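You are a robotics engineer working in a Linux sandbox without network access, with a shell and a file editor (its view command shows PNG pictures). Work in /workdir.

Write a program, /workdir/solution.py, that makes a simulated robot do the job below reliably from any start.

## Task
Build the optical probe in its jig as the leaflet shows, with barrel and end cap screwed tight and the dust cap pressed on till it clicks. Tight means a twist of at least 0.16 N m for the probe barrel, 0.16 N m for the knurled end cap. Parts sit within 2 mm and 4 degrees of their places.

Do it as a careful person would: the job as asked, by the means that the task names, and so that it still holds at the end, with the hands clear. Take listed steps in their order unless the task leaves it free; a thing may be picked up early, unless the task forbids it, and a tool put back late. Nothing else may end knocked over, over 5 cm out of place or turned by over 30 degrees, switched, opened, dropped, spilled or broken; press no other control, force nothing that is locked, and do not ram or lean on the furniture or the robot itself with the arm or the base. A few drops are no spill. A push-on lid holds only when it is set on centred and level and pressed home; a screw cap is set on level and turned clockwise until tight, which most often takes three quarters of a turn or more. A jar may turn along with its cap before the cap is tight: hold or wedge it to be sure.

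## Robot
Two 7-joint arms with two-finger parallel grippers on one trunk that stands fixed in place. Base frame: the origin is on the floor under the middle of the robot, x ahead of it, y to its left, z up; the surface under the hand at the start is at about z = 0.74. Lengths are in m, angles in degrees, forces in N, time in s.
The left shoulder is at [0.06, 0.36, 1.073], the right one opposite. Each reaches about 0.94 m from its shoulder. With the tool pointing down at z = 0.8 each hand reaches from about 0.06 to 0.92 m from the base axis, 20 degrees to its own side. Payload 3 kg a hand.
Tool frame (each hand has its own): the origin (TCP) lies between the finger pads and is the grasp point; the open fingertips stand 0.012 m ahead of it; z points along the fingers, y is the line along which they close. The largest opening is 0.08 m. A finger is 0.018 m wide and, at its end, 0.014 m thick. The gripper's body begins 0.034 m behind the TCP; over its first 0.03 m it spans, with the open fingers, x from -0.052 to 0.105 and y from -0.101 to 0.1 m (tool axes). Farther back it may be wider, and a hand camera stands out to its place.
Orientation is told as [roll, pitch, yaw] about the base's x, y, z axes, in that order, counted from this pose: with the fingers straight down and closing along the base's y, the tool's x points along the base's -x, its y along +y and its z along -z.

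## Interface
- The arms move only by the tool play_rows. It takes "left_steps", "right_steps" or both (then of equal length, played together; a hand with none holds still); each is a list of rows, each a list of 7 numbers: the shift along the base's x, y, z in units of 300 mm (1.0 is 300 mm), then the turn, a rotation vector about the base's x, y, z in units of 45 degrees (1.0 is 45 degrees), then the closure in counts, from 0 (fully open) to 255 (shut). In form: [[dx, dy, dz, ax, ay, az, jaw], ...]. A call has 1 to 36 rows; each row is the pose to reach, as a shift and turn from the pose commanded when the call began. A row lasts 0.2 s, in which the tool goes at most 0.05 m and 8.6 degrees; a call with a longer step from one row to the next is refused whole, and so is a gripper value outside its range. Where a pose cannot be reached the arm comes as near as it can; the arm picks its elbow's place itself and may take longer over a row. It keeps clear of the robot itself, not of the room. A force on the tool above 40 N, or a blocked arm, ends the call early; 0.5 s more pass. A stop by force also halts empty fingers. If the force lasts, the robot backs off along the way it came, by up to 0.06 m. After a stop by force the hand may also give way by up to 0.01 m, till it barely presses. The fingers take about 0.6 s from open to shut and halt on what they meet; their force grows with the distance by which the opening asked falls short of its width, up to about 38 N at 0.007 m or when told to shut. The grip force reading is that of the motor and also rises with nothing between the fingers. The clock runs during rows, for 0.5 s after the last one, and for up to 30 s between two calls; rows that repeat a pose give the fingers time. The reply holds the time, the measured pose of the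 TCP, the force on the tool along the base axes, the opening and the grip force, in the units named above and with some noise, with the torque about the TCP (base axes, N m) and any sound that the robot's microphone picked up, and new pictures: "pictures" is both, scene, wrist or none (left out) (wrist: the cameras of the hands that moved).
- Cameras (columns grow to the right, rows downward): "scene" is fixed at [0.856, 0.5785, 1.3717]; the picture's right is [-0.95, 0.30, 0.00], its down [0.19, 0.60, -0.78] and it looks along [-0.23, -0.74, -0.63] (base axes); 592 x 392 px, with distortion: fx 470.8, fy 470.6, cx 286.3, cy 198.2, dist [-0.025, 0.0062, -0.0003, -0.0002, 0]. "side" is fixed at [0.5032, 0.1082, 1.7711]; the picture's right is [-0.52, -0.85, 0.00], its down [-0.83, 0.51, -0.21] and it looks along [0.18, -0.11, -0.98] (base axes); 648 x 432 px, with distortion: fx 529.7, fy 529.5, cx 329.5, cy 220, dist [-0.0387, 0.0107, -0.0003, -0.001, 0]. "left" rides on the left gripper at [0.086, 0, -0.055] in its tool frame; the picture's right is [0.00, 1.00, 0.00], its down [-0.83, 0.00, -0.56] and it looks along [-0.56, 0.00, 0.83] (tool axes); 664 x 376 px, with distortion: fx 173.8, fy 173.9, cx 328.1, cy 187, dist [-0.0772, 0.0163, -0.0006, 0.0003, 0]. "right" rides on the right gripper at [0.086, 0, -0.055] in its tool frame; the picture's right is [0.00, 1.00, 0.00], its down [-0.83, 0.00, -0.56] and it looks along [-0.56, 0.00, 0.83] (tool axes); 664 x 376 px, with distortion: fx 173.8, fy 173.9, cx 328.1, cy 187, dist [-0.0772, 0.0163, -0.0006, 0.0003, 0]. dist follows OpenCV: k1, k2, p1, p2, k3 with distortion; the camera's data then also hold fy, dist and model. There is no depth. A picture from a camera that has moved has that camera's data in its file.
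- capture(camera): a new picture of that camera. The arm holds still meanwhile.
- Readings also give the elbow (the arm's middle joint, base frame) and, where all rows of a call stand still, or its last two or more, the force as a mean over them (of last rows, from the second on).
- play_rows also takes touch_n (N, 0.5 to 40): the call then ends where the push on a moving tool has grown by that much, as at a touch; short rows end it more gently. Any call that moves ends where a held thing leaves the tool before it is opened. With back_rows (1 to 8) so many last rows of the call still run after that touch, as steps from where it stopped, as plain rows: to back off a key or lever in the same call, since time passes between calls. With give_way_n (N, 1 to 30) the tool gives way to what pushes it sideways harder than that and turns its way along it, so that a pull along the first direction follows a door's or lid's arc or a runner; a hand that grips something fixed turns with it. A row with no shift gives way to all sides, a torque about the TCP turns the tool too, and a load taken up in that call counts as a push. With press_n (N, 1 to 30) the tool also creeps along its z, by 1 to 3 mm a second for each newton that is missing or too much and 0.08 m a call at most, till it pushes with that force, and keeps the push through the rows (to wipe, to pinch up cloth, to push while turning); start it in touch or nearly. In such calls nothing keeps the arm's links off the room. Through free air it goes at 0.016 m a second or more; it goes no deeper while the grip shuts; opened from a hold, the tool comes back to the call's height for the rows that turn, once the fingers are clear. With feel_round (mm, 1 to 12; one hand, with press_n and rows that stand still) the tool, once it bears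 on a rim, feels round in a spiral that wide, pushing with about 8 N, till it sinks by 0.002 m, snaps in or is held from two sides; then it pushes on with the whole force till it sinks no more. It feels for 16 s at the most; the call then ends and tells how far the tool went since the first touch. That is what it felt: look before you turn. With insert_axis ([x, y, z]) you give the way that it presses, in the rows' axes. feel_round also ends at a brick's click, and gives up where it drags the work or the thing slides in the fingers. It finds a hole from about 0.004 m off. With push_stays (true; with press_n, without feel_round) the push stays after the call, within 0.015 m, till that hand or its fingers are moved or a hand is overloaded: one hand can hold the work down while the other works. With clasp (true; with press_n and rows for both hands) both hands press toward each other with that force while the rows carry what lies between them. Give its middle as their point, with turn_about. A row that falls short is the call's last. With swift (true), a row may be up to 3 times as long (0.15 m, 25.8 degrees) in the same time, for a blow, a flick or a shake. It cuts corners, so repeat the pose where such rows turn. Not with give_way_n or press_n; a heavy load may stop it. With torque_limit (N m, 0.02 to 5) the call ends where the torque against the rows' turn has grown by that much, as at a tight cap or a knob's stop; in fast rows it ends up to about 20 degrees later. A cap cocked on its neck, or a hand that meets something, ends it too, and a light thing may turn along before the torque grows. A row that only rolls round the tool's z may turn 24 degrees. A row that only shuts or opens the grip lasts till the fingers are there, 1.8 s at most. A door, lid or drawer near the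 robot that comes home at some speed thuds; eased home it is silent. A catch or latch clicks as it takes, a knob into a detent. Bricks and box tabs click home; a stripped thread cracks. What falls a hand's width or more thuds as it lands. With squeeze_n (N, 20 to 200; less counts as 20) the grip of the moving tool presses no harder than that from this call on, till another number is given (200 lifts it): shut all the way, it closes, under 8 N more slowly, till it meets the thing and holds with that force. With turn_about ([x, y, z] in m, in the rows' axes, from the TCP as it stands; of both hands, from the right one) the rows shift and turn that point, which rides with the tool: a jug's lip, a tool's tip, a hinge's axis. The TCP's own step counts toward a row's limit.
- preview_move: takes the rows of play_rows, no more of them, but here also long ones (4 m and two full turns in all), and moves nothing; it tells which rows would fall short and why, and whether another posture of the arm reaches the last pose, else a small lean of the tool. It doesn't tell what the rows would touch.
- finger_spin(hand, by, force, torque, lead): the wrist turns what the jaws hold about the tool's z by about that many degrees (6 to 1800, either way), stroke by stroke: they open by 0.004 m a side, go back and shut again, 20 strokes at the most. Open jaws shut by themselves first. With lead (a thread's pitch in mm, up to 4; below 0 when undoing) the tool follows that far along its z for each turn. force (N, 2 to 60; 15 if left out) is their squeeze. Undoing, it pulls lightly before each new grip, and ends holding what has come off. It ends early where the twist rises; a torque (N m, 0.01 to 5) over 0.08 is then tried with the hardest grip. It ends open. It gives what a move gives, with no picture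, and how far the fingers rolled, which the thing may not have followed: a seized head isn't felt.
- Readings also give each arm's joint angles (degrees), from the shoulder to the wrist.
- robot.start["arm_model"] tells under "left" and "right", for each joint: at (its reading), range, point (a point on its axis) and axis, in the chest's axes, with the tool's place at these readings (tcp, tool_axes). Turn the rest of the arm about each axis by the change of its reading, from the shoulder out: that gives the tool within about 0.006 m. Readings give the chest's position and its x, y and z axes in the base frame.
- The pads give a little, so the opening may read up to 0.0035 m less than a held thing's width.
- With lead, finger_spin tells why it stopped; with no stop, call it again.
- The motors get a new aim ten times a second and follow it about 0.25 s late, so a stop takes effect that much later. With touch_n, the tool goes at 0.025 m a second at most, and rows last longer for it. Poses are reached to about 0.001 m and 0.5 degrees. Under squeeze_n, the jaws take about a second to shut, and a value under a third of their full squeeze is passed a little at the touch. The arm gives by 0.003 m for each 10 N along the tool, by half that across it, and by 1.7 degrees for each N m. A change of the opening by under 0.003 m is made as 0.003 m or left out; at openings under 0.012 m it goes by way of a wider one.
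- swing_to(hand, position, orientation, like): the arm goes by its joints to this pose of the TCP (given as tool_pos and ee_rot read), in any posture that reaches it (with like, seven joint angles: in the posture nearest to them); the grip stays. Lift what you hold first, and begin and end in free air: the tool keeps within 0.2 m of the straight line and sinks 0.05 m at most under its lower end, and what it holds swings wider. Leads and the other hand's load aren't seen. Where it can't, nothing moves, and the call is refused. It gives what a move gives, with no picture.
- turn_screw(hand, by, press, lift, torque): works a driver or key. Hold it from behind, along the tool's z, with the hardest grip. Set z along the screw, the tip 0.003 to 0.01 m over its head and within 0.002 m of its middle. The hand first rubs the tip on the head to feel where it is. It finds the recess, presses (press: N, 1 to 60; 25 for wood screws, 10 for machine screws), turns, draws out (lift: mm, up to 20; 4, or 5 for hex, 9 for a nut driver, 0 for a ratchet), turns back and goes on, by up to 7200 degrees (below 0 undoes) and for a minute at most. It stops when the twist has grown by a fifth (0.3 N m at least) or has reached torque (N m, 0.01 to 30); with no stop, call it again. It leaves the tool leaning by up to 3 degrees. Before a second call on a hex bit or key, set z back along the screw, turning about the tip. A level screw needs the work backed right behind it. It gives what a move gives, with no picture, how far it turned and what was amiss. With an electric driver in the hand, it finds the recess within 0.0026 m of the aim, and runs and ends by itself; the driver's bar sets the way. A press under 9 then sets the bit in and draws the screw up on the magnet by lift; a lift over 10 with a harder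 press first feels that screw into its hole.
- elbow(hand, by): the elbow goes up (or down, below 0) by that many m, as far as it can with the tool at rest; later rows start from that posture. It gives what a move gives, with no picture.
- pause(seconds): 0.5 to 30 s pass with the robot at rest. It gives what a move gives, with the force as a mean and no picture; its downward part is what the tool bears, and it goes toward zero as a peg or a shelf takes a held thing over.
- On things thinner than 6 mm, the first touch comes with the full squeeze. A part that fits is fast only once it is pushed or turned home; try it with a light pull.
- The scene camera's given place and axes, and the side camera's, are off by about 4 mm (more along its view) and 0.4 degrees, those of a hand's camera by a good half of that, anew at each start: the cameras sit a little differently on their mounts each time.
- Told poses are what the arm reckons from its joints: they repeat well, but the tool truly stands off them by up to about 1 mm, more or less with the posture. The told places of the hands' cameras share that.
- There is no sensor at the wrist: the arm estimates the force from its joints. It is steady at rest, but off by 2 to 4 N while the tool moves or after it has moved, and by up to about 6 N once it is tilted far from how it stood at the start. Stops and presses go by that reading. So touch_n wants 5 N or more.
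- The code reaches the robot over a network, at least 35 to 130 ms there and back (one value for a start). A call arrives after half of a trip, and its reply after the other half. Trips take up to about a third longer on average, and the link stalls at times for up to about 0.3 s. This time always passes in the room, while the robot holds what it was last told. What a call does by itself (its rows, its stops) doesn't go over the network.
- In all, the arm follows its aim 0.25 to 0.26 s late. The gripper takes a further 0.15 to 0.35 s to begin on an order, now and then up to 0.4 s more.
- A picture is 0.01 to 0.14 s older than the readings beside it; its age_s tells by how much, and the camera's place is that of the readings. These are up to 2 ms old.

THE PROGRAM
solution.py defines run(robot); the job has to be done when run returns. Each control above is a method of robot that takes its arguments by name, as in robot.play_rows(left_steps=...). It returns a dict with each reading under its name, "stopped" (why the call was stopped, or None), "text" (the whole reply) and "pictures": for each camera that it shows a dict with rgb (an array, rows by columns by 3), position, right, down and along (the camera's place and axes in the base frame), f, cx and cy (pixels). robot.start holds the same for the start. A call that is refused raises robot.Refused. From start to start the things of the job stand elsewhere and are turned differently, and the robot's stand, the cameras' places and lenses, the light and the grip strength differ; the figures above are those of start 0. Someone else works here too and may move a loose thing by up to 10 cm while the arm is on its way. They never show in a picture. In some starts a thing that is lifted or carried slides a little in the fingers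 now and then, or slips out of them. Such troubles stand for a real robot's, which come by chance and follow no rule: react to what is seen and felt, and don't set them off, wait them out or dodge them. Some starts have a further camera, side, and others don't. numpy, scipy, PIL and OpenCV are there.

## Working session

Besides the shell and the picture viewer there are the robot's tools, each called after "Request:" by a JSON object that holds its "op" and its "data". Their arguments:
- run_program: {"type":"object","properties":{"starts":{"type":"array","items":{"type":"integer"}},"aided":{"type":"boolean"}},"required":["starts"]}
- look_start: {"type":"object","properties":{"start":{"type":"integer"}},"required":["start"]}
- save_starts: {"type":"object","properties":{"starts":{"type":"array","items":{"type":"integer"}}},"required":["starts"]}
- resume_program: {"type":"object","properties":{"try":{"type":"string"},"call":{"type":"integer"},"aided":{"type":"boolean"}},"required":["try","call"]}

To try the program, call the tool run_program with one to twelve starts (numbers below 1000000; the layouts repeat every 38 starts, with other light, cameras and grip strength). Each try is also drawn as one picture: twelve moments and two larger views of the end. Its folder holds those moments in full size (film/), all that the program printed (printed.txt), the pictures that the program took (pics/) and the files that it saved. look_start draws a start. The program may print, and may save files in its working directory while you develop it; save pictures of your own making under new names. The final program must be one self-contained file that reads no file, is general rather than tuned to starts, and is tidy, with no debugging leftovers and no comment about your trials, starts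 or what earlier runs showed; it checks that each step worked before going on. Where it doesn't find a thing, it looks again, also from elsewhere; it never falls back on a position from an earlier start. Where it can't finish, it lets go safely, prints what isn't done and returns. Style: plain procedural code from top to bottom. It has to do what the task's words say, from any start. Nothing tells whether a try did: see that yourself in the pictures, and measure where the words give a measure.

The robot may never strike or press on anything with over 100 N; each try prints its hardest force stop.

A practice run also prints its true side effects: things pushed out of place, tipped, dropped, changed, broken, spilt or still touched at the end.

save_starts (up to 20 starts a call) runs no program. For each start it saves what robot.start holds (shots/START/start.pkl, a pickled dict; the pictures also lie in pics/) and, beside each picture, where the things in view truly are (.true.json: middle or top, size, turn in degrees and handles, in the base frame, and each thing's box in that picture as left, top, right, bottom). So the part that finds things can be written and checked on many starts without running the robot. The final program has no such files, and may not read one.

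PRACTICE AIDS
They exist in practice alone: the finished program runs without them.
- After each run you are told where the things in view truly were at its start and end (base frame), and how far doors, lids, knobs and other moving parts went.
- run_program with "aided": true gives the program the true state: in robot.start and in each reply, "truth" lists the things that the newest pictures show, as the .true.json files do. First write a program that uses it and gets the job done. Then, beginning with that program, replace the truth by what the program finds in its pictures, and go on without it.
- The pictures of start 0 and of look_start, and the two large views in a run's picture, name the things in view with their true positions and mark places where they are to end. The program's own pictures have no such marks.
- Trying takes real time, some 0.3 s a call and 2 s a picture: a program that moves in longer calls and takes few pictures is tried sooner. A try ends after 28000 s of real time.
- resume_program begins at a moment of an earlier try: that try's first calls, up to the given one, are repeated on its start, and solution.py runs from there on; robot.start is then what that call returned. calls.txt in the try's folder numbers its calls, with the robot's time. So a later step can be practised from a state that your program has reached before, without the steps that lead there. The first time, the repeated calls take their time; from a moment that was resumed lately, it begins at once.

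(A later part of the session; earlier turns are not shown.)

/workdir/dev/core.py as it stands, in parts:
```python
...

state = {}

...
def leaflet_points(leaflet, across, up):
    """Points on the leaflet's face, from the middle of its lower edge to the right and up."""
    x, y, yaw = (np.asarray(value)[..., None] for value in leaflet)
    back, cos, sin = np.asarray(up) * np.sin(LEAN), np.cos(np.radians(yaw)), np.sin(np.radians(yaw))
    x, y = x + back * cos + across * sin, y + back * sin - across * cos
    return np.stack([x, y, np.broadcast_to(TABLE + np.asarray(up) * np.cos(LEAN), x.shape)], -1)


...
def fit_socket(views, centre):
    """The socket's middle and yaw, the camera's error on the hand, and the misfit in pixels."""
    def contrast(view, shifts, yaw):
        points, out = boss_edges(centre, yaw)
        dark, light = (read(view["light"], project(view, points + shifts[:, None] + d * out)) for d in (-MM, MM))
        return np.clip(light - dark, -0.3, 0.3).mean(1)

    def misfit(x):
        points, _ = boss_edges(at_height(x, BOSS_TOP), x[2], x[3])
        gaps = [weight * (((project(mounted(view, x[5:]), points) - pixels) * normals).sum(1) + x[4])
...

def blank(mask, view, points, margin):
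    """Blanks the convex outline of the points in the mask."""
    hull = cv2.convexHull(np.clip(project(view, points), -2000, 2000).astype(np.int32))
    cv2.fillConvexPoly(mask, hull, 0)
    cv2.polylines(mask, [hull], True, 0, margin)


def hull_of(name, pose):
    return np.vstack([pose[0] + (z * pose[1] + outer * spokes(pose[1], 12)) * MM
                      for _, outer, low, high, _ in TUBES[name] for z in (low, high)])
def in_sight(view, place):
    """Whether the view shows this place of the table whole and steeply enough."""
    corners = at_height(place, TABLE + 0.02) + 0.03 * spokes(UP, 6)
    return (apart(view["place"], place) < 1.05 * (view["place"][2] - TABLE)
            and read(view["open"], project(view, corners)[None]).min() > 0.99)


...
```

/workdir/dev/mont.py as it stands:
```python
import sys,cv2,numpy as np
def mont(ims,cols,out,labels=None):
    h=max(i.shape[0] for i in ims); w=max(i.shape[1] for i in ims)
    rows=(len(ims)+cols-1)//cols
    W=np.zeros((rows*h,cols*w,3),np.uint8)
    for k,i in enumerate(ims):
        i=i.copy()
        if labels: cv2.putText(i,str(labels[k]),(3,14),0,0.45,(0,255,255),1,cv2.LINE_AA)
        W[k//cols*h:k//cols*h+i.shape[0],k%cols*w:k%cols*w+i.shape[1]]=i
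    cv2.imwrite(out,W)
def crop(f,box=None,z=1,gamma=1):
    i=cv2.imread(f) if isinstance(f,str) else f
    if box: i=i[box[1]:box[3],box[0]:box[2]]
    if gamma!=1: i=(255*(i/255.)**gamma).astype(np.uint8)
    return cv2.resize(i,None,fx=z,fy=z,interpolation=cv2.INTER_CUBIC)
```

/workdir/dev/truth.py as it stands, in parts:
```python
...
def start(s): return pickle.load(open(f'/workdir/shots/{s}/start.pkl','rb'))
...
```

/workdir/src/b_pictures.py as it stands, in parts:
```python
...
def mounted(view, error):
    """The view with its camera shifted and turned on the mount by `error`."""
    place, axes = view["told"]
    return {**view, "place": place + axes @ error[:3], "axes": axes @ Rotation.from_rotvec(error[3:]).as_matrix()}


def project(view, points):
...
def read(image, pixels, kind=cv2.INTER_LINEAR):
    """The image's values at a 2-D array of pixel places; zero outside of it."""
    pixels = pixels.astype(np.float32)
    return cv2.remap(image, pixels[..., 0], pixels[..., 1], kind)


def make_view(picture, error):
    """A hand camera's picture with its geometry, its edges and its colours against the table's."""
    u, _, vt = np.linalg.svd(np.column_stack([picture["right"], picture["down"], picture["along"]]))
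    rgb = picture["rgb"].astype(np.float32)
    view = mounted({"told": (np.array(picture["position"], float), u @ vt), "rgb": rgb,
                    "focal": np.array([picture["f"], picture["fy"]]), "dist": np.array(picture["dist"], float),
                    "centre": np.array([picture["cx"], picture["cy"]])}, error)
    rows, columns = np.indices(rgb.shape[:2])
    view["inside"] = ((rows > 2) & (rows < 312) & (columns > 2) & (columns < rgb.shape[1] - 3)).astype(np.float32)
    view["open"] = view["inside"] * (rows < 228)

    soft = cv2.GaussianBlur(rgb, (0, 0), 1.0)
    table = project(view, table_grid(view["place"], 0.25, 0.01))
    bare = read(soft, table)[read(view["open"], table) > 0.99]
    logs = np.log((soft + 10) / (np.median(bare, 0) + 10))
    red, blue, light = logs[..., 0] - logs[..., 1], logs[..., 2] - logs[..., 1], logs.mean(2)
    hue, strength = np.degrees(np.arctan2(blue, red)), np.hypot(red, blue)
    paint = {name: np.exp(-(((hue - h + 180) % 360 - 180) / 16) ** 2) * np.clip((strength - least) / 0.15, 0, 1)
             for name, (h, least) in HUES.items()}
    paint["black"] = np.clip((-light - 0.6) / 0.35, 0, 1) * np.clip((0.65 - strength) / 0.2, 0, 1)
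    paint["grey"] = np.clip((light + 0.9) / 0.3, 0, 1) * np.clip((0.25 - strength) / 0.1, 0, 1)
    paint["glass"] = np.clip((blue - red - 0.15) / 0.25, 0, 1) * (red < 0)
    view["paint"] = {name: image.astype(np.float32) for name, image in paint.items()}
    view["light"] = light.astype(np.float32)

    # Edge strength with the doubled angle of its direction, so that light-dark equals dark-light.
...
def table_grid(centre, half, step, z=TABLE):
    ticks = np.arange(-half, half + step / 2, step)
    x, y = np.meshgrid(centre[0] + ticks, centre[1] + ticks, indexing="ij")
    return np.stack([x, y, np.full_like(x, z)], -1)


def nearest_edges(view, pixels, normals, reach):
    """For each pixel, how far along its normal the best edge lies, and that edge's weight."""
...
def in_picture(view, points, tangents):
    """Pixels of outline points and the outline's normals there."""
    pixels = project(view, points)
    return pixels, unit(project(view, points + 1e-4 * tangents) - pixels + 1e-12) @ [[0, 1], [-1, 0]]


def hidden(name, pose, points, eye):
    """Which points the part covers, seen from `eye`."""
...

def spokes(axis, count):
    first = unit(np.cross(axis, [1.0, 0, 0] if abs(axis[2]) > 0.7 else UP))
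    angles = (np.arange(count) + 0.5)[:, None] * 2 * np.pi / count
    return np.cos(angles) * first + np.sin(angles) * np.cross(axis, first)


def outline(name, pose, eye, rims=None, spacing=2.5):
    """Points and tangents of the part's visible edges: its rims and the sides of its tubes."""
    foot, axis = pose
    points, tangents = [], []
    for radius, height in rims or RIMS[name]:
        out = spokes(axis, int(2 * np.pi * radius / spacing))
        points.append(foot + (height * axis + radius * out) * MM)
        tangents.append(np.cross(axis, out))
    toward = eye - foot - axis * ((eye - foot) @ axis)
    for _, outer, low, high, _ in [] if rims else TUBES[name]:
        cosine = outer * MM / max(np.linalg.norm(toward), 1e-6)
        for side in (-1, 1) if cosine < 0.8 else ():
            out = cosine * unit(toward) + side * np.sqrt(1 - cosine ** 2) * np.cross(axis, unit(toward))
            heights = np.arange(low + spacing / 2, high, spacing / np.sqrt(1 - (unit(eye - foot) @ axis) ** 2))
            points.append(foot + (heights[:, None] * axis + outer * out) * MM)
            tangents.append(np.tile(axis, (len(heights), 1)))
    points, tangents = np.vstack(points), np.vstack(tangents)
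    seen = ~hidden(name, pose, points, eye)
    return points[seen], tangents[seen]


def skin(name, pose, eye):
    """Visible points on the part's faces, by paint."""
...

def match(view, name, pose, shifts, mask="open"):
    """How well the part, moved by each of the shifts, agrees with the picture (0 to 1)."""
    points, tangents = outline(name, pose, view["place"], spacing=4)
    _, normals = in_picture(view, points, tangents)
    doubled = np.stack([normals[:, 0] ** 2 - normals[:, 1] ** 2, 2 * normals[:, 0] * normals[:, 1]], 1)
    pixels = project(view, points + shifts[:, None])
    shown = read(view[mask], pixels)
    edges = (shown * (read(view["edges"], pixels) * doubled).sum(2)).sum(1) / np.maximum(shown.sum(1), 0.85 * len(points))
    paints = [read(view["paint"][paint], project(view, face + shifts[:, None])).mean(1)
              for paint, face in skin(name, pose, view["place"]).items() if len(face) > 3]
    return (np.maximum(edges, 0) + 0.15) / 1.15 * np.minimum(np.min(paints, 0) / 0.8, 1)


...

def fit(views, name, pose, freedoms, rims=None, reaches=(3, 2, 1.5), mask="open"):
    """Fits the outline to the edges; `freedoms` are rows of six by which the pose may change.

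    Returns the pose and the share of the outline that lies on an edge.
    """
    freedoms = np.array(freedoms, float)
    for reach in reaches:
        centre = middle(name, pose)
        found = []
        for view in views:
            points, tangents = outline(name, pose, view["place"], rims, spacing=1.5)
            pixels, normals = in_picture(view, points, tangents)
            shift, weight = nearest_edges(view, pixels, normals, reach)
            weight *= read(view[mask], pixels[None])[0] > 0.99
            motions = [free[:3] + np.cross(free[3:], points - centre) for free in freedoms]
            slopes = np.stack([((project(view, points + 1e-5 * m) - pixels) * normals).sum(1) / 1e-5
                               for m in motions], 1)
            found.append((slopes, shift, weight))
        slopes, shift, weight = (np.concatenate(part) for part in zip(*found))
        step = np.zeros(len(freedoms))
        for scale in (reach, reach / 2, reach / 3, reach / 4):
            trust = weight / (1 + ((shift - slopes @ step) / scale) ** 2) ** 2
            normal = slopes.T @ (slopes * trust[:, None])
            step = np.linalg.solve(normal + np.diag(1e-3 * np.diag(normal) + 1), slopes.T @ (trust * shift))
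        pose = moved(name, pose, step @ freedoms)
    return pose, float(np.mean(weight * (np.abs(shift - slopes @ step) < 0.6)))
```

View /workdir/view/a.png

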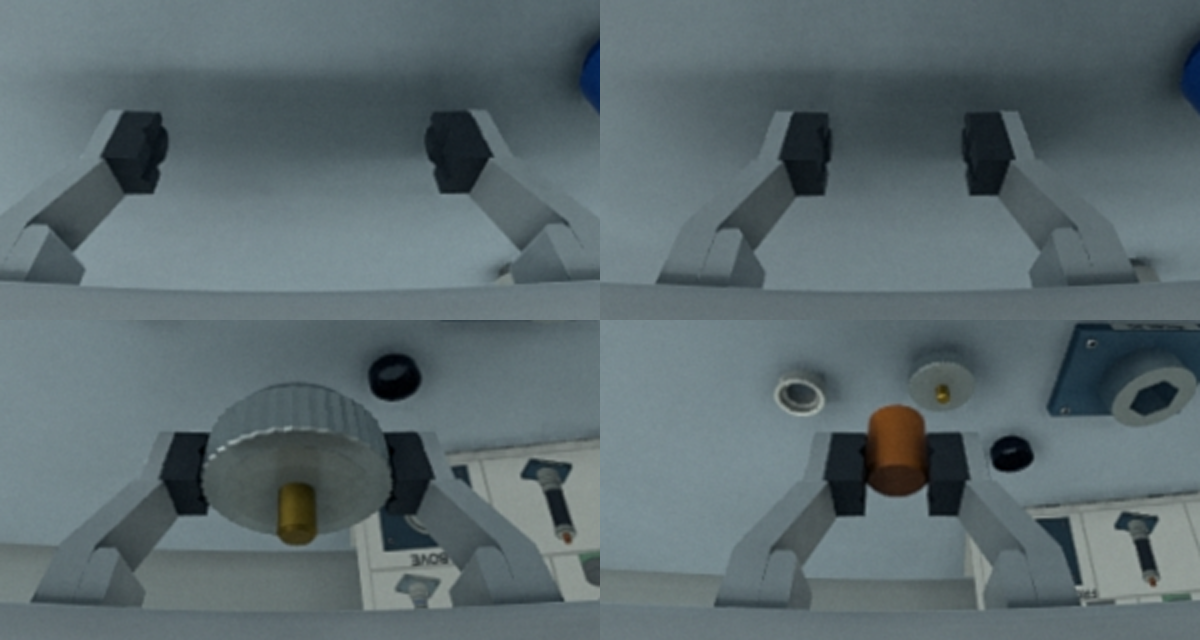

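```bash
cd /workdir && ls runs/010_start54/film runs/012_start54/pics | head -40; python3 -c "
import sys; sys.path.insert(0,'/workdir/dev')
from mont import *; from cam import *
import glob
fs=sorted(glob.glob('runs/012_start54/film/*'))
print(cv2.imread(fs[0]).shape)
mont([crop(f) for f in fs[1:10:2]]+[crop(fs[-1])],3,'/workdir/view/a.png')
"
```

```text
runs/010_start54/film:
00_0s.png
01_6s.png
02_11s.png
03_16s.png
04_18s.png
05_24s.png
06_24s.png
07_30s.png
08_37s.png
09_42s.png
10_48s.png
11_48s.png

runs/012_start54/pics:
000_left.json
000_left.png
000_right.json
000_right.png
000_scene.json
000_scene.png
000_side.json
000_side.png
004_right.json
004_right.png
006_right.json
006_right.png
009_right.json
009_right.png
011_right.json
011_right.png
014_right.json
014_right.png
015_scene.json
015_scene.png
019_right.json
019_right.png
029_right.json
029_right.png
031_right.json
(400, 640, 3)
```

View /workdir/view/a.png

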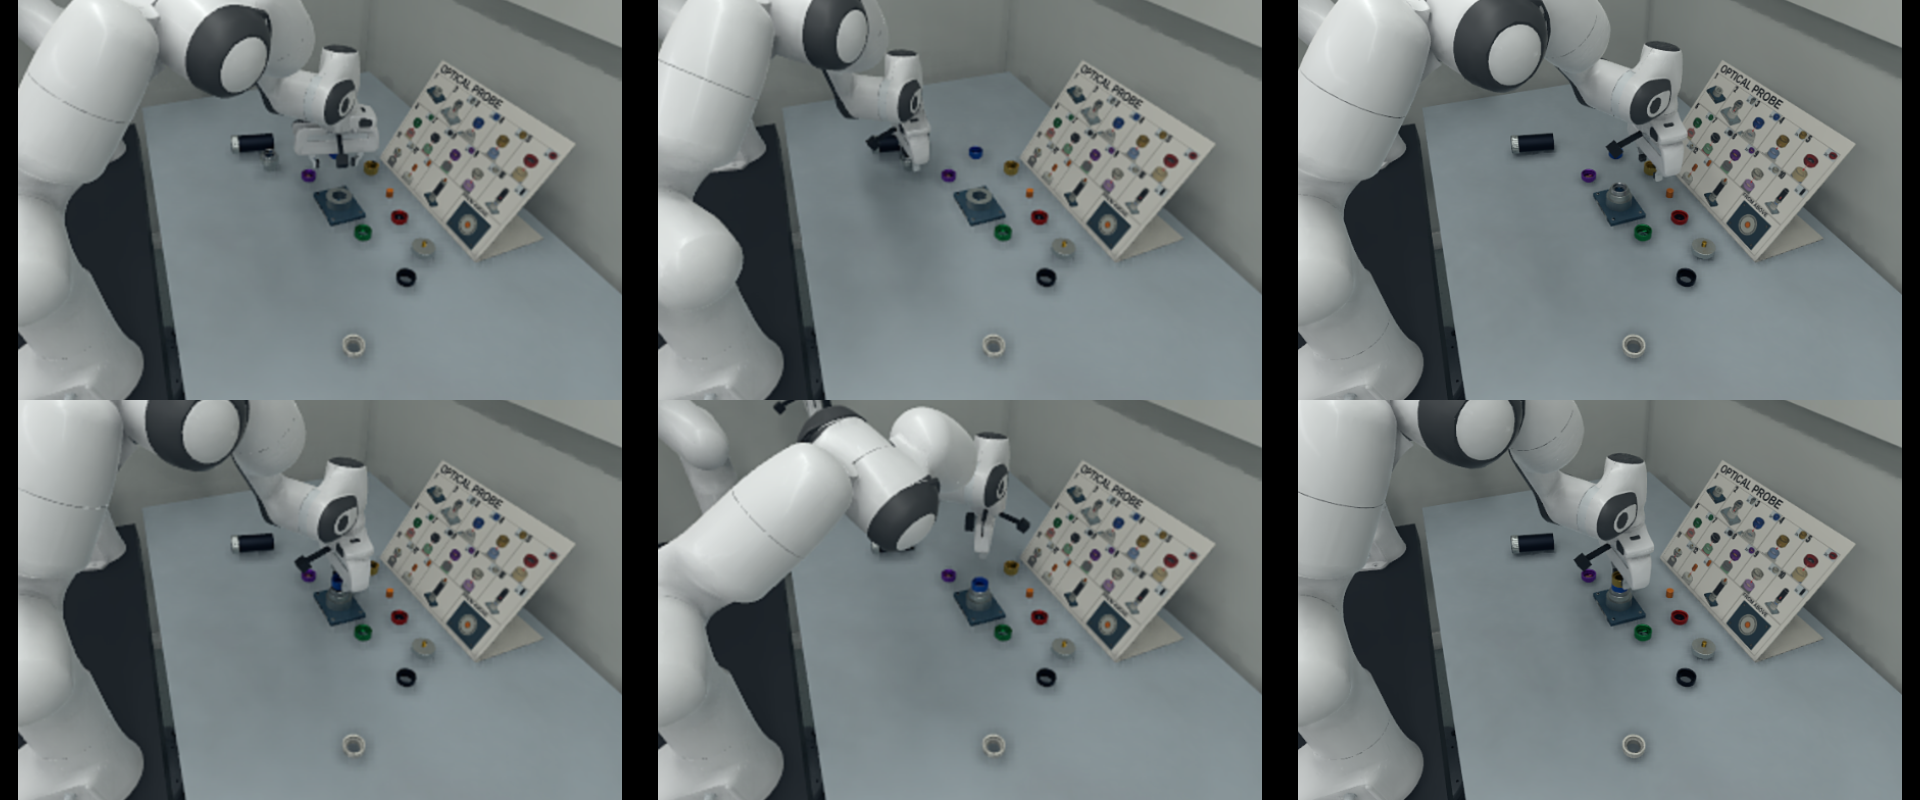

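```bash
cd /workdir && cat > src/a_head.py <<'EOF'
"""Builds the optical probe in its jig, in the order of the leaflet.

The hand cameras find the things by matching the outlines of their known shapes. The right hand
assembles; a part that it cannot take from straight above is first stood on a free spot.

A pose of a part is (foot, axis): the middle of its lower end and the unit vector to its top.
A stance of a hand is (x, y, z, yaw, tilt); a positive tilt lifts the camera's side.
"""
import cv2
import numpy as np
from scipy.optimize import least_squares
from scipy.spatial.transform import Rotation

MM = 0.001
UP = np.array([0.0, 0.0, 1.0])
TABLE = 0.74
PLATE = np.array([45, 60, 12]) * MM
BOSS, BOSS_TOP, SOCKET = 31.5 * MM, TABLE + 36 * MM, 32.2 * MM
HEX = 31.5 * MM
LEAFLET_LEAN = np.radians(30)

NOSE, BARREL, END_CAP, DUST_CAP = "probe nose", "probe barrel", "knurled end cap", "dust cap"
RINGS = {"blue lens cell": (22, "blue"), "spacer tube": (26, "brass"), "red aperture stop": (18, "red"),
         "green lens cell": (21, "green"), "black baffle ring": (18, "black"),
         "purple filter cell": (19, "purple"), "pressure ring": (18, "grey")}
ORDER = [NOSE, *RINGS, BARREL, END_CAP, DUST_CAP]

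# Shapes in mm: tubes (inner radius, outer radius, from, to, paint) and the circles
# (radius, height) that show as edges.
TUBES = {
    NOSE: [(0, 17, 0, 24, "grey"), (12, 25, 24, 39, "grey"), (0, 12, 39, 42, "glass"), (16.3, 20, 39, 49, "grey")],
    BARREL: [(20.7, 24, 0, 119, "black"), (24, 26, 2, 21, "grey")],
    END_CAP: [(0, 20, 0, 8, "grey"), (0, 25.4, 8, 22, "grey"), (0, 4.7, 22, 34, "brass")],
    DUST_CAP: [(0, 9, 0, 20, "orange")],
}
RIMS = {
    NOSE: [(20, 49), (16.3, 49), (12, 42.5), (25, 39), (25, 24), (20, 39), (17, 0)],
    BARREL: [(24, 119), (20.7, 119), (26, 21), (26, 2), (24, 0), (20.7, 0)],
    END_CAP: [(25.4, 22), (4.7, 34), (25.4, 8), (4.7, 22), (20, 0)],
    DUST_CAP: [(9, 20), (9, 0)],
}
# Where the TCP grips above the foot and how far the part sinks into the one before (mm), and
# the tilts at which it can come to rest when it has fallen.
GRIP = {NOSE: 39, BARREL: 106, END_CAP: 20, DUST_CAP: 16}
SINK = {NOSE: 24, BARREL: 110, END_CAP: 8, DUST_CAP: 12}
RESTS = {NOSE: (0, 69, 90, 180), BARREL: (0, 91), END_CAP: (0, 57, 90, 150), DUST_CAP: (0, 90)}
for ring, (tall, tone) in RINGS.items():
    TUBES[ring] = [(12, 15.85, 0, 6, tone), (12, 20, 6, tall - 6, tone), (16.3, 20, tall - 6, tall, tone)]
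    RIMS[ring] = [(20, tall), (16.3, tall), (12, tall - 6), (20, 6), (15.85, 0), (12, 0)]
    GRIP[ring], SINK[ring], RESTS[ring] = max(20, tall - 3), 6, (0, 57, 90, 180)
HEIGHT = {name: max(tube[3] for tube in tubes) * MM for name, tubes in TUBES.items()}
RADIUS = {name: max(tube[1] for tube in tubes) * MM for name, tubes in TUBES.items()}
WIDTH = {**{name: 2 * radius for name, radius in RADIUS.items()}, BARREL: 48 * MM}

# Paints as hue (degrees) and least strength in the log-colour plane (red/green, blue/green).
HUES = {"blue": (137, 0.5), "brass": (-69, 0.25), "red": (3, 0.55), "green": (-157, 0.5),
        "purple": (52, 0.45), "orange": (-50, 0.4)}

state = {}


class Trouble(Exception):
    """A step did not work."""


def unit(v):
    return v / np.linalg.norm(v, axis=-1, keepdims=True)


def heading(angle):
    angle = np.radians(angle)
    return np.stack([np.cos(angle), np.sin(angle), 0 * angle], -1)


def bearing(v):
    return float(np.degrees(np.arctan2(v[1], v[0])))


def wrapped(angle, period=360):
    return (angle + period / 2) % period - period / 2


def angle_between(a, b):
    return float(np.degrees(np.arccos(np.clip(a @ b, -1, 1))))


def leaning(azimuth, tilt):
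    return heading(azimuth) * np.sin(np.radians(tilt)) + UP * np.cos(np.radians(tilt))


def apart(a, b):
    return float(np.hypot(a[0] - b[0], a[1] - b[1]))


def at_height(p, z):
    return np.array([p[0], p[1], z])


def spokes(axis, count):
    first = unit(np.cross(axis, [1.0, 0, 0] if abs(axis[2]) > 0.7 else UP))
    angles = (np.arange(count) + 0.5)[:, None] * 2 * np.pi / count
    return np.cos(angles) * first + np.sin(angles) * np.cross(axis, first)


def box(x, y, z, step=1000):
    """Points on the faces of a box whose spans are given in mm."""
    ticks = [np.linspace(low, high, 2 + int((high - low) / step)) for low, high in (x, y, z)]
    points = np.stack(np.meshgrid(*ticks), -1).reshape(-1, 3)
    return points[((points == points[0]) | (points == points[-1])).any(1)] * MM


def middle(name, pose):
    return pose[0] + pose[1] * HEIGHT[name] / 2


def top_of(name, pose):
    return pose[0] + pose[1] * HEIGHT[name]


def upright(pose):
    return pose[1][2] > 0.99


def hull_of(name, pose):
    out = spokes(pose[1], 16)
    return np.vstack([pose[0] + (z * pose[1] + outer * out) * MM for _, outer, low, high, _ in TUBES[name]
                      for z in np.linspace(low, high, 2 + int((high - low) / 20))])


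def resting(name, place, axis, level=TABLE):
    """The pose with this axis and its middle over `place` in which the part touches the level."""
    lowest = min(z * axis[2] - outer * np.hypot(axis[0], axis[1])
                 for _, outer, low, high, _ in TUBES[name] for z in (low, high))
    return at_height(at_height(place, 0) - axis * HEIGHT[name] / 2, level - lowest * MM), axis

EOF
python3 - <<'EOF'
s=open('/workdir/src/b_pictures.py').read()
a=s.index('def spokes'); b=s.index('def outline')
s=s[:a]+s[b:]
s=s.replace('''def make_view(picture, error):
    """A hand camera's picture with its geometry, its edges and its colours against the table's."""''','''def blank(mask, view, points, margin):
    """Blanks the convex outline of the points in the mask."""
    hull = cv2.convexHull(np.clip(project(view, points), -2000, 2000).round().astype(np.int32))
    cv2.fillConvexPoly(mask, hull, 0)
    cv2.polylines(mask, [hull], True, 0, margin)


def make_view(picture, error, fingers):
    """A hand camera's picture with its geometry, its edges and its colours against the table's."""''')
s=s.replace('''    rows, columns = np.indices(rgb.shape[:2])
    view["inside"] = ((rows > 2) & (rows < 312) & (columns > 2) & (columns < rgb.shape[1] - 3)).astype(np.float32)
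    view["open"] = view["inside"] * (rows < 228)
''','''    view["open"] = np.zeros(rgb.shape[:2], np.float32)
    view["open"][3:int(0.82 * len(rgb)), 3:-3] = 1
    for points in fingers:
        blank(view["open"], view, points, 3)
''')
s=s.replace("((hue - h + 180) % 360 - 180)","wrapped(hue - h)")
s=s.replace('def match(view, name, pose, shifts, mask="open"):','def match(view, name, pose, shifts):').replace('shown = read(view[mask], pixels)','shown = read(view["open"], pixels)')
s=s.replace(', reaches=(3, 2, 1.5), mask="open"):',', reaches=(3, 2, 1.5)):').replace('''            weight *= read(view[mask], pixels[None])[0] > 0.99
''','''            shown = read(view["open"], pixels[None])[0] > 0.99
''').replace("found.append((slopes, shift, weight))","found.append((slopes[shown], shift[shown], weight[shown]))")
s=s.replace("return pose, float(np.mean(weight * (np.abs(shift - slopes @ step) < 0.6)))","return pose, float(np.sum(weight * (np.abs(shift - slopes @ step) < 0.6)) / max(len(weight), 20))")
s=s.replace('''    paints = [read(view["paint"][paint], project(view, face + shifts[:, None])).mean(1)
              for paint, face in skin(name, pose, view["place"]).items() if len(face) > 3]
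''','''    paints = []
    for paint, face in skin(name, pose, view["place"]).items():
        if len(face) > 3:
            pixels = project(view, face + shifts[:, None])
            shown = read(view["open"], pixels)
            paints.append((shown * read(view["paint"][paint], pixels)).sum(1) / np.maximum(shown.sum(1), len(face) / 2))
''')
s=s.replace("np.maximum(shown.sum(1), 0.85 * len(points))","np.maximum(shown.sum(1), 0.7 * len(points))")
open('/workdir/src/b_pictures.py','w').write(s)
EOF
cat > src/c_finding.py <<'EOF'

# ---------------------------------------------------------------- finding things in a view

FLAT = np.eye(6)[[0, 1]]
FLAT_AND_YAW = np.eye(6)[[0, 1, 5]]


def best_shift(view, name, pose, half, step):
    shifts = table_grid((0, 0), half, step, 0).reshape(-1, 3)
    scores = match(view, name, pose, shifts)
    return float(scores.max()), (pose[0] + shifts[scores.argmax()], pose[1])


def best_of(found):
    return max(found, key=lambda one: one[0], default=(0, None))


def polish(view, name, pose):
    """The score and pose after fitting the part, on its level, to the edges nearby."""
    pose, _ = fit([view], name, pose, FLAT if abs(pose[1][2]) > 0.99 else FLAT_AND_YAW)
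    return float(match(view, name, pose, np.zeros((1, 3)))[0]), pose


def search(view, name, place, tilt):
    """The score and best pose near `place` of the part resting on the table at this tilt."""
    pixel = np.linalg.norm(view["place"] - at_height(place, TABLE)) / view["focal"][0]
    if tilt in (0, 180):
        half = 0.015 + HEIGHT[name] * apart(view["place"], place) / (view["place"][2] - TABLE) / 2
        _, pose = best_shift(view, name, resting(name, place, leaning(0, tilt)), half, 1.4 * pixel)
        return polish(view, name, pose)
    half = 0.25 * HEIGHT[name] + 0.01
    _, pose = best_of(best_shift(view, name, resting(name, place, leaning(azimuth, tilt)), half, half / 9)
                      for azimuth in range(0, 360, 15))
    turns = [leaning(bearing(pose[1]) + turn, tilt) for turn in range(-12, 13, 3)]
    _, pose = best_of(best_shift(view, name, resting(name, middle(name, pose), axis), 0.006, pixel) for axis in turns)
    return polish(view, name, pose)


def leaflet_points(leaflet, across, up):
    """Points on the leaflet's face, from the middle of its lower edge to the right and up."""
    x, y, yaw = (np.asarray(value)[..., None] for value in leaflet)
    back, cos, sin = up * np.sin(LEAFLET_LEAN), np.cos(np.radians(yaw)), np.sin(np.radians(yaw))
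    x, y = x + back * cos + across * sin, y + back * sin - across * cos
    return np.stack([x, y, np.broadcast_to(TABLE + up * np.cos(LEAFLET_LEAN), x.shape)], -1)


def find_leaflet(views):
    """Place and yaw of the leaflet's lower edge and a score, from the pictures printed on it."""
    marks = [("dark", [(u, v) for u in (100, 108, 173, 181) for v in (18, 33, 62, 77)] + [(19, 50), (19, 62), (19, 74)]),
             ("paper", [(u, v) for u in (88, 194) for v in (18, 48, 77)] + [(u, 6) for u in (100, 140, 180)]
              + [(u, v) for u in (-5, 45) for v in (55, 75)] + [(124, 48), (156, 48)]),
             ("orange", [(140, 48), (-82, 50), (-82, 57), (-52, 86)]),
             ("green", [(-171, 146), (-150, 146), (-160, 140)]), ("purple", [(-11, 146), (10, 146), (0, 140)])]
    paints = [{**view["paint"], "dark": np.clip(-view["light"] / 0.3, 0, 1),
               "paper": view["paint"]["grey"] * np.clip(view["light"] / 0.3 + 1, 0, 1)} for view in views]
    best = np.array([0.88, -0.1, 0.0])
    for spans, steps in [((0.2, 0.3, 15), (0.008, 0.008, 3)), ((0.012, 0.012, 3), (0.002, 0.002, 0.5))]:
        grid = np.meshgrid(*[b + np.arange(-s, s + d / 2, d) for b, s, d in zip(best, spans, steps)], indexing="ij")
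        tries = [values.reshape(len(values), -1) for values in grid]
        total = 0
        for paint, spots in marks:
            points = leaflet_points(tries, *(np.array(spots).T * MM))
            likeness = shown = 0
            for view, images in zip(views, paints):
                pixels = project(view, points.reshape(len(points), -1, 3))
                visible = read(view["open"], pixels)
                likeness, shown = likeness + read(images[paint], pixels) * visible, shown + visible
            total = total + (likeness / np.maximum(shown, 1)).reshape(points.shape[:3]).mean(2) / len(marks)
        best = np.array([values.ravel()[total.argmax()] for values in tries])
    return total.max(), best


def find_jig(view):
    """A score and the rough middle of the jig: a dark socket in a light boss on a blue-grey plate."""
    places = table_grid(view["place"], 0.22, 0.003, BOSS_TOP)

    def around(image, radius, drop=0.0):
        return np.array([read(image, project(view, places + radius * out - drop * UP)) for out in spokes(UP, 12)])

    contrast = np.sort(around(view["light"], 0.025), 0)[2] - around(view["light"], 0.01).max(0)
    plate = around(view["paint"]["glass"], 0.042, 0.024).mean(0)
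    score = np.maximum(contrast, 0) * plate * around(view["open"], 0.03).min(0)
    return score.max(), places.reshape(-1, 3)[score.argmax()]


def hexagon(width, yaw, count):
    """Points on the sides of a level hexagon about the origin, and the sides' outward normals."""
    out = heading(np.repeat(yaw + 60.0 * np.arange(6), count))
    return width * (out / 2 + np.tile(np.linspace(-0.22, 0.22, count), 6)[:, None] * np.cross(UP, out)), out


def boss_edges(centre, yaw):
    """Points on the jig's socket and on the rim round it, with normals into the light face."""
    sides, out = hexagon(SOCKET, yaw, 8)
    return centre + np.vstack([sides, BOSS * spokes(UP, 48)]), np.vstack([out, -spokes(UP, 48)])


def fit_socket(views, centre):
    """The socket's middle and yaw, the camera's error on the hand, and the misfit in pixels."""
    def contrast(view, yaw):
        points, out = boss_edges(centre, yaw)
        dark, light = (read(view["light"], project(view, points + shifts[:, None] + d * out)) for d in (-MM, MM))
        return np.clip(light - dark, -0.3, 0.3).mean(1)

    def misfit(x):
        points, _ = boss_edges(at_height(x, BOSS_TOP), x[2])
        gaps = [weight * (((project(mounted(view, x[4:]), points) - pixels) * normals).sum(1) + x[3])
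                for view, (pixels, normals, weight) in zip(views, sights)]
        return np.concatenate(gaps + [x[4:7] / 0.005, x[7:] / 0.005])

    shifts = table_grid((0, 0), 0.014, 0.001, 0).reshape(-1, 3)
    scores = np.array([[contrast(view, yaw) for view in views] for yaw in range(0, 60, 5)])
    turn = scores.max(2).sum(1).argmax()
    x = np.r_[centre[:2], 5.0 * turn, np.zeros(7)]  # middle, yaw, the edges' blur, the camera's error
    guesses = [(view, boss_edges(centre + shifts[score.argmax()], x[2])) for view, score in zip(views, scores[turn])]
    for reach in (5, 2, 1.5):
        sights = []
        for view, (points, out) in guesses:
            pixels, normals = in_picture(view, points, np.cross(UP, out))
            shift, weight = nearest_edges(view, pixels, normals, reach)
            sights.append((pixels + shift[:, None] * normals, normals, weight * read(view["open"], pixels[None])[0]))
        result = least_squares(misfit, x, loss="soft_l1", f_scale=reach / 8, x_scale=np.r_[MM, MM, 1, 1, [MM] * 6],
                               max_nfev=15)
        x = result.x
        guesses = [(mounted(view, x[4:]), boss_edges(at_height(x, BOSS_TOP), x[2])) for view in views]
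    return at_height(x, BOSS_TOP), x[2], x[4:], float(np.percentile(np.abs(result.fun), 75))


def hex_scores(view, pose, yaws):
    """For each yaw of the nose's flats, how well its hexagonal end agrees with the view's edges."""
    scores = []
    for yaw in yaws:
        sides, out = hexagon(HEX, yaw, 12)
        corners = np.repeat(HEX / np.sqrt(3) * heading(yaw + 30 + 60.0 * np.arange(6)), 6, 0)
        points = pose[0] + np.vstack([sides, corners + np.tile(np.linspace(2, 12, 6), 6)[:, None] * MM * UP])
        toward = unit(at_height(view["place"] - pose[0], 0))
        facing = np.r_[out @ toward > 0.25, unit(corners) @ toward > 0]
        facing &= ~hidden(NOSE, pose, points + 1.5 * MM * unit(at_height((points - pose[0]).T, 0 * facing).T), view["place"])
        pixels, normals = in_picture(view, points, np.vstack([np.cross(UP, out), np.tile(UP, (36, 1))]))
        doubled = np.stack([normals[:, 0] ** 2 - normals[:, 1] ** 2, 2 * normals[:, 0] * normals[:, 1]], 1)
        scores.append((read(view["edges"], pixels[None])[0] * doubled).sum(1)[facing].mean())
    return np.array(scores)


def in_sight(view, place):
    """Whether the view shows this place of the table whole and steeply enough."""
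    corners = at_height(place, TABLE + 0.02) + 0.022 * spokes(UP, 6)
    return (apart(view["place"], place) < 1.05 * (view["place"][2] - TABLE)
            and read(view["open"], project(view, corners)[None]).min() > 0.99)


def free_table(view, known):
    """A mask of the view without the leaflet, the jig and the known parts."""
    mask = view["open"].copy()
    for across in np.arange(-0.213, 0.2, 0.0426):
        strip = leaflet_points(state["leaflet"], across + np.repeat([0, 0.0426], 4), np.tile([0, 0.1, 0.2, 0.31], 2))
        blank(mask, view, strip, 5)
    blank(mask, view, at_height(state["jig"], TABLE) + PLATE * box((-1, 1), (-1, 1), (0, 1)) / MM, 3)
    blank(mask, view, np.vstack([state["jig"] - drop * UP + BOSS * spokes(UP, 12) for drop in (0, 0.024)]), 5)
    for name, pose in {**state["built"], **known}.items():
        blank(mask, view, hull_of(name, pose), 5)
    return mask


def find_part(view, name, mask):
    """The score and pose of the best likeness of the part within the mask."""
    step, paint = 0.002, TUBES[name][0][4]
    places = table_grid(view["place"], 1.1 * (view["place"][2] - TABLE), step, TABLE + 0.018)
    image = np.clip(np.linalg.norm(view["edges"], axis=2) / 0.3 - 1, 0, 1) if paint == "grey" else view["paint"][paint]
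    density = cv2.GaussianBlur(read(image * mask, project(view, places)), (0, 0), 0.6 * RADIUS[name] / step)
    peaks = (density >= cv2.dilate(density, np.ones((15, 15)))) & (density > (0.05 if paint == "grey" else 0.15))
    found = [search(view, name, place, tilt) for place in places[peaks][np.argsort(-density[peaks])[:5]]
             for tilt in state["rests"][name]]
    return best_of((score, pose) for score, pose in found if in_sight(view, middle(name, pose))
                   and read(mask, project(view, hull_of(name, pose))[None]).mean() > 0.4)


def update_map(view):
    """Confirms the loose parts that should be in the view, and searches it for the others."""
    known, wanted = {}, []
    for name in sorted(set(ORDER) - set(state["built"]), key=lambda n: (-RADIUS[n], n)):
        pose = state["loose"].get(name)
        if pose is None:
            wanted.append(name)
        elif not in_sight(view, middle(name, pose)):
            known[name] = pose
        else:
            score, pose = polish(view, name, best_shift(view, name, pose, 0.008, 0.001)[1])
            if score > SEEN:
                known[name] = state["loose"][name] = pose
            elif read(free_table(view, known), project(view, hull_of(name, pose))[None]).mean() > 0.9:
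                state["last"][name] = middle(name, state["loose"].pop(name))
                wanted.append(name)
    for name in wanted:
        score, pose = find_part(view, name, free_table(view, known))
        if score > SEEN:
            known[name] = state["loose"][name] = pose

EOF
sed -i 's/^state = {}$/SEEN = 0.45  # the least score at which a part counts as seen\n\nstate = {}/' src/a_head.py
cat > src/d_arms.py <<'EOF'

# ---------------------------------------------------------------- room and reach

SIDE = {"left": 1, "right": -1}
CAMERA = np.array([0.086, 0.0, -0.055])
BODY = np.vstack([box((-30, 30), (-101, 101), (-160, -34), 13), box((-52, -30), (-16, 16), (-80, -45), 10),
                  box((30, 72), (-8, 8), (-95, -55), 10), box((68, 105), (-14, 14), (-74, -36), 10)]
                 + [0.047 * spokes(UP, 16) - back * UP for back in np.arange(0.1, 0.3, 0.02)])


def axes_of(stance):
    return Rotation.from_euler("yz", [stance[4], stance[3]], degrees=True).as_matrix() @ np.diag([-1.0, 1, -1])


def raised(stance, by):
    return stance + [0, 0, by, 0, 0]


def shoulder(hand):
    return np.array([0.06, 0.36 * SIDE[hand], 1.073])


def fingers(opening):
    """Points on each finger's end and on its root, in the tool frame."""
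    end = box((-9, 9), (0, 14), (-8, 12), 7)
    root = np.vstack([box((-9, 9), (8, 17), (-9, -8), 7), box((-12, 12), (0, 28), (-34, -30), 7)])
    return [(points + [0, opening / 2, 0]) * [1, side, 1] for points in (end, root) for side in (-1, 1)]


def wrist_and_elbow(hand, stance):
    """Where they stand with the elbow up, or None if the arm cannot take this stance with ease."""
    along = axes_of(stance)[:, 2]
    outward = unit(at_height(stance[:3] - shoulder(hand), 0))
    wrist = stance[:3] - 0.207 * along - 0.088 * outward
    for _ in range(3):
        span, line = np.linalg.norm(wrist - shoulder(hand)), unit(wrist - shoulder(hand))
        ahead = (span ** 2 + 0.327 ** 2 - 0.393 ** 2) / (2 * span)
        elbow = shoulder(hand) + ahead * line + np.sqrt(max(0.327 ** 2 - ahead ** 2, 0)) * unit(UP - line[2] * line)
        bend = unit(wrist - elbow) - (unit(wrist - elbow) @ along) * along
        wrist = stance[:3] - 0.207 * along - 0.088 * unit(bend)
    twist = SIDE[hand] * (bearing(outward) - stance[3])
    if 0.24 < np.linalg.norm(wrist - shoulder(hand)) < 0.712 and bend @ outward > 0.15 and -102 < twist < 192:
        return wrist, elbow
    return None


def distances(points, parts):
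    """How far each point is from the nearest of the leaflet, the jig and the parts."""
    x, y, yaw = state["leaflet"]
    back, across, up = ((points - [x, y, TABLE]) @ np.array([heading(yaw), heading(yaw + 90), UP]).T).T
    front = up * np.sin(LEAFLET_LEAN) - back * np.cos(LEAFLET_LEAN)
    gaps = [np.max([front, -back, np.abs(across) - 0.21, up - 0.265], 0) - 0.005,
            np.linalg.norm(np.maximum(np.abs(points - at_height(state["jig"], TABLE)) - PLATE, 0), axis=1)]
    shapes = [(pose, RADIUS[name], HEIGHT[name]) for name, pose in parts.items()]
    for (foot, axis), radius, height in shapes + [((state["jig"], -UP), BOSS, BOSS_TOP - TABLE)]:
        z = (points - foot) @ axis
        r = np.sqrt(np.maximum(((points - foot) ** 2).sum(1) - z * z, 0))
        gaps.append(np.hypot(np.maximum(r - radius, 0), np.maximum(np.abs(z - height / 2) - height / 2, 0)))
    return np.min(gaps, 0)


def room(hand, stance, opening, load=(), floor=0.003, parts=None):
    """The least gap round the hand, its load and its forearm; -1 if out of reach or too low."""
    arm = wrist_and_elbow(hand, stance)
    points = stance[:3] + np.vstack([BODY, *fingers(opening), *load]) @ axes_of(stance).T
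    if arm is None or points[:, 2].min() < TABLE + floor or arm[0][2] < TABLE + 0.11:
        return -1.0
    parts = {**state["built"], **state["loose"]} if parts is None else parts
    forearm = np.vstack([np.linspace(stance[:3] - 0.207 * axes_of(stance)[:, 2], arm[0], 4), np.linspace(*arm, 12)])
    return min(distances(points, parts).min(), distances(forearm, parts).min() - 0.075)


def yaws_at(hand, place, step=15):
    return bearing(place[:3] - shoulder(hand)) - SIDE[hand] * np.arange(-90.0, 181, step)


# ---------------------------------------------------------------- moving

def call(control, **arguments):
    """Runs one control of the robot and keeps its readings."""
    try:
        reply = getattr(state["robot"], control)(**arguments)
    except state["robot"].Refused as refusal:
        raise Trouble(f"the robot refused {control}: {refusal}") from refusal
    state["now"].update(reply)
    return reply


def tool(hand):
    """The measured place and axes of the hand's TCP."""
    turn = Rotation.from_euler("xyz", state["now"][hand + "_ee_rot"], degrees=True)
    return np.array(state["now"][hand + "_tool_pos"]), turn.as_matrix() @ np.diag([-1.0, 1, -1])


def opening_of(hand):
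    return state["now"][hand + "_opening"]


def stance_of(hand):
    place, axes = tool(hand)
    mid = bearing(place - shoulder(hand)) - 45 * SIDE[hand]
    return np.r_[place, mid + wrapped(bearing(axes[:, 1]) - 90 - mid), np.degrees(np.arctan2(axes[2, 0], -axes[2, 2]))]


def rows_to(hand, stances):
    place, axes = tool(hand)
    return [np.r_[(stance[:3] - place) / 0.3, Rotation.from_matrix(axes_of(stance) @ axes.T).as_rotvec(degrees=True) / 45]
            for stance in stances]


def play(hand, rows, **options):
    """Plays rows of shift and turn; returns why they were stopped, if they were."""
    steps = [[*map(float, row), state["jaw"][hand]] for row in rows]
    stopped = call("play_rows", **{hand + "_steps": steps}, **options)["stopped"]
    check_hold(hand, stopped)
    return stopped


def check_hold(hand, stopped):
    name = state["held"].get(hand)
    if name and ("left the tool" in (stopped or "") or opening_of(hand) < WIDTH[name] - 0.012):
        del state["held"][hand]
        state["last"][name], state["rests"][name] = tool(hand)[0], RESTS[name]
        raise Trouble(f"the {name} slipped out of the fingers")


def between(start, end, step=0.04):
    count = max(np.linalg.norm(end[:3] - start[:3]) / step, np.linalg.norm(end[3:] - start[3:]) / (190 * step), 1)
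    return list(np.linspace(start, end, 1 + int(np.ceil(count))))


def follow(hand, stances):
    """Moves through the stances and comes to rest in the last."""
    for first in range(0, len(stances), 20):
        stretch = stances[first:first + 20]
        stopped = play(hand, rows_to(hand, stretch + stretch[-1:] * 2))
        if stopped or np.linalg.norm(tool(hand)[0] - stretch[-1][:3]) > 0.008:
            raise Trouble(f"the {hand} hand did not get there ({stopped or 'out of reach'})")


def settle(hand, stance):
    """Takes out what is left of the way to the stance."""
    for _ in range(4):
        row = rows_to(hand, [stance])[0]
        if np.linalg.norm(row[:2]) * 0.3 < 0.3 * MM and abs(row[2]) * 0.3 < MM and np.abs(row[3:]).max() * 45 < 0.35:
            break
        play(hand, [row] * 3)


def shift(hand, by, step=0.02, **options):
    """Moves the hand straight by a vector; returns why it was stopped, if it was."""
    count = 1 + int(np.linalg.norm(by) / step)
    return play(hand, [np.r_[by * (k + 1) / count / 0.3, 0, 0, 0] for k in range(count)], **options)


def set_jaws(hand, opening):
    state["jaw"][hand] = int(round(255 * (1 - min(opening, 0.08) / 0.08)))
    play(hand, [np.zeros(6)] * 2)


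def route(hand, start, goal, opening, load=()):
    """Stances that lead up, across at the least safe height and down; None if there are none."""
    for z in np.arange(max(start[2], goal[2]), 1.2, 0.015):
        ends = raised(start, z - start[2]), raised(goal, z - goal[2])
        if all(room(hand, stance, opening, load, 0.06) > 0.014 for stance in between(*ends, 0.02)[::-1]):
            return between(start, ends[0])[1:] + between(*ends) + between(ends[1], goal)
    return None


def travel(hand, goal):
    other = "left" if hand == "right" else "right"
    if goal[1] * SIDE[hand] < 0.5 and tool(other)[0][1] * SIDE[other] < 0.45:
        park(other)
    load = [hull_of(state["held"][hand], state["grasp"])] if hand in state["held"] else []
    stances = route(hand, stance_of(hand), goal, opening_of(hand), load)
    if stances is None:
        raise Trouble(f"there is no free way for the {hand} hand")
    follow(hand, stances)


def park(hand):
    travel(hand, np.array([0.42, 0.55 * SIDE[hand], 1.0, 0, 0]))


def look(hand):
    picture = call("capture", camera=hand)["pictures"][hand]
    place, axes = tool(hand)
    return make_view(picture, state["error"][hand], [place + points @ axes.T for points in fingers(opening_of(hand))])

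EOF
cat > src/e_steps.py <<'EOF'

# ---------------------------------------------------------------- looking for things

def survey_stances(offset=0.0):
    return [(hand, np.array([x - offset, y + offset, 0.97, 0, 0])) for hand, x, y in [
        ("left", 0.47, 0.22), ("left", 0.72, 0.22), ("right", 0.72, -0.1), ("right", 0.47, -0.1),
        ("right", 0.47, -0.42), ("right", 0.72, -0.42)]]


def survey():
    """Finds the leaflet, the jig and the parts from above; the hands stay clear of all meanwhile."""
    views = []
    for offset in (0.0, 0.05):
        for hand, stance in survey_stances(offset):
            other = "left" if hand == "right" else "right"
            if tool(other)[0][1] * SIDE[other] < 0.45:
                follow(other, between(stance_of(other), np.array([0.42, 0.55 * SIDE[other], 1.0, 0, 0])))
            follow(hand, between(stance_of(hand), stance))
            views.append(look(hand))
        leaflet_score, state["leaflet"] = find_leaflet(views)
        jig_score, state["jig"] = best_of(map(find_jig, views))
        if leaflet_score > 0.3 and jig_score > 0.2:
            for view in views:
                update_map(view)
            return
    raise Trouble("the jig and the leaflet were not found")


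def viewpoint(place, yaw, height, aside=0.012):
    """The stance that puts the camera at this height over the place, a little to one side."""
    stance = np.r_[place + height * UP, yaw, 0]
    stance[:3] -= axes_of(stance) @ (CAMERA - [aside, 0, 0])
    return stance


def look_at(place, height):
    """Looks down on the place, with the right hand if it can."""
    for hand, rise, aside in [(hand, rise, aside) for aside in (0.012, 0.05, 0.1) for rise in (0, 0.04, 0.08, 0.14)
                              for hand in ("right", "left")]:
        for yaw in sorted(yaws_at(hand, place), key=lambda yaw: abs(yaw - stance_of(hand)[3])):
            stance = viewpoint(place, yaw, height + rise, aside)
            if room(hand, stance, 0.08, floor=0.055) > 0.015:
                travel(hand, stance)
                return look(hand)
    raise Trouble("no camera gets over that place")


def measure_jig():
    """Views the socket from several sides, which also tells how the right camera sits on the hand."""
    for height in (0.1, 0.12, 0.14):
        views = []
        for yaw, aside in [(0, 0.012), (0, 0.086), (75, 0.012), (150, 0.012), (150, 0.086)]:
            stance = viewpoint(state["jig"], yaw, height, aside)
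            if room("right", stance, 0.08) > 0.01:
                travel("right", stance)
                call("pause", seconds=0.5)
                views.append(look("right"))
        if len(views) > 2:
            centre, yaw, error, misfit = fit_socket(views, state["jig"])
            if misfit < 0.5:
                state["jig"], state["socket yaw"], state["error"]["right"] = centre, yaw, error
                return
    raise Trouble("the jig's socket could not be measured")


def hunt(name):
    """Looks for a missing part: where it last was, and then all over the table."""
    near = state["last"].get(name, state["jig"])
    if name in state["last"]:
        update_map(look_at(at_height(near, TABLE), 0.2))
    for offset in (0.0, 0.06, -0.05):
        for hand, stance in sorted(survey_stances(offset), key=lambda one: apart(one[1] - [0.06, 0, 0, 0, 0], near)):
            if name in state["loose"]:
                return
            if room(hand, stance, 0.08) > 0.015:
                travel(hand, stance)
                update_map(look(hand))
        state["rests"][name] = RESTS[name]
    if name not in state["loose"]:
        raise Trouble(f"the {name} was not found")


def locate(name):
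    """The part's pose, as seen from close above."""
    for _ in range(5):
        if name not in state["loose"]:
            hunt(name)
        hull = hull_of(name, state["loose"][name])
        place = at_height(middle(name, state["loose"][name]), hull[:, 2].max())
        view = look_at(place, 0.11)
        update_map(view)
        if name in state["loose"] and apart(middle(name, state["loose"][name]), place) < 0.02:
            if len(state["rests"][name]) > 1:
                state["loose"][name] = best_of(search(view, name, place, tilt) for tilt in state["rests"][name])[1]
            return state["loose"][name]
    raise Trouble(f"the {name} could not be made out")


# ---------------------------------------------------------------- taking and putting down

def jaw_gap(name):
    return min(WIDTH[name] + 0.024, 0.08)


def grip_point(name, pose):
    if upright(pose) or name == BARREL:
        return pose[0] + pose[1] * GRIP[name] * MM + (0 if upright(pose) else 0.002) * UP
    _, _, low, high, _ = max(TUBES[name], key=lambda tube: tube[1])
    along = GRIP[name] * MM + 0.001 if abs(pose[1][2]) < 0.7 else (low + high) / 2 * MM
    point = pose[0] + pose[1] * along + 0.004 * UP
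    return at_height(point, max(point[2], TABLE + 0.018))


def grasps(hand, name, pose, tilts, parts=None):
    """The stances in which the hand can take the part, the best first."""
    point = grip_point(name, pose)
    yaws = yaws_at(hand, point) if abs(pose[1][2]) > 0.99 else bearing(pose[1]) + 180.0 * np.arange(-2, 3)
    found = []
    for stance in (np.r_[point, yaw, tilt] for yaw in yaws for tilt in tilts):
        gap = room(hand, stance, jaw_gap(name), parts=parts)
        if gap > 0.004:
            turn = abs(stance[3] - stance_of(hand)[3]) + abs(stance[3])
            found.append((abs(stance[4]) + turn / 30 + 5000 * max(0.011 - gap, 0), stance))
    return [stance for _, stance in sorted(found, key=lambda one: one[0])]


def into_tool(place, axes, pose):
    return (pose[0] - place) @ axes, pose[1] @ axes


def out_of_tool(place, axes, grasp):
    return place + axes @ grasp[0], axes @ grasp[1]


def held_pose(hand):
    return out_of_tool(*tool(hand), state["grasp"])


def seen_in_hand(hand, view, grasp):
    """Fits the held part, which can slide between the pads and swing about their line."""
    place, axes = tool(hand)
    freedoms = [np.r_[axis, 0, 0, 0] for axis in axes.T] + [np.r_[0, 0, 0, axes[:, 1]]]
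    pose, share = fit([view], state["held"][hand], out_of_tool(place, axes, grasp), freedoms, reaches=(4, 3, 2, 1.5))
    return into_tool(place, axes, pose), share


def take(hand, name, stance):
    """Grips the part in this stance, making sure on the way that it is still there."""
    pose = state["loose"][name]
    above = hull_of(name, pose)[:, 2].max() + 0.025 - stance[2]
    set_jaws(hand, jaw_gap(name))
    travel(hand, raised(stance, above))
    score, seen = best_shift(look(hand), name, pose, 0.008, 0.001)
    if score < 0.6 * SEEN or apart(seen[0], pose[0]) > 0.006:
        raise Trouble(f"the {name} is no longer where it was")
    settle(hand, raised(stance, above))
    if shift(hand, -above * UP, 0.005, touch_n=9):
        raise Trouble(f"the hand met something beside the {name}")
    set_jaws(hand, 0)
    if abs(opening_of(hand) - WIDTH[name] + 0.0015) > 0.004:
        raise Trouble(f"the {name} is not between the fingers")
    foot, axis = into_tool(*tool(hand), state["loose"].pop(name))
    state["held"][hand], state["grasp"] = name, (foot * [1, 0, 1], unit(axis * [1, 0, 1]))
    state["first seen"] = seen_in_hand(hand, look(hand), state["grasp"])


def slide(hand, view):
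    """Corrects the grasp by how far the part has slid since it was taken; returns that, in m."""
    name, (before, share_before) = state["held"][hand], state["first seen"]
    after, share = seen_in_hand(hand, view, before)
    state["slide"] = (after[0] - before[0], angle_between(after[1], before[1]), share, share_before)
    return np.linalg.norm(after[0] - before[0])


def let_go(hand, rise):
    """Opens the jaws a little and lifts the hand off the part."""
    name = state["held"].pop(hand)
    set_jaws(hand, WIDTH[name] + 0.016)
    shift(hand, rise * UP)


def spots_for(hand, name, grasp, tilt, near):
    """Stances that put the held part on free table in easy reach of the right hand, nearest first."""
    others = {other: pose for other, pose in {**state["built"], **state["loose"]}.items() if other != name}
    spots = table_grid((0.6, -0.2), 0.45, 0.03, TABLE + 0.02).reshape(-1, 3)
    span = np.linalg.norm((spots - shoulder("right"))[:, :2], axis=1)
    spots = spots[(spots[:, 0] > 0.41) & (spots[:, 1] > -0.56) & (span > 0.42) & (span < 0.7)
                  & (np.linalg.norm(spots - state["jig"], axis=1) > 0.19)]
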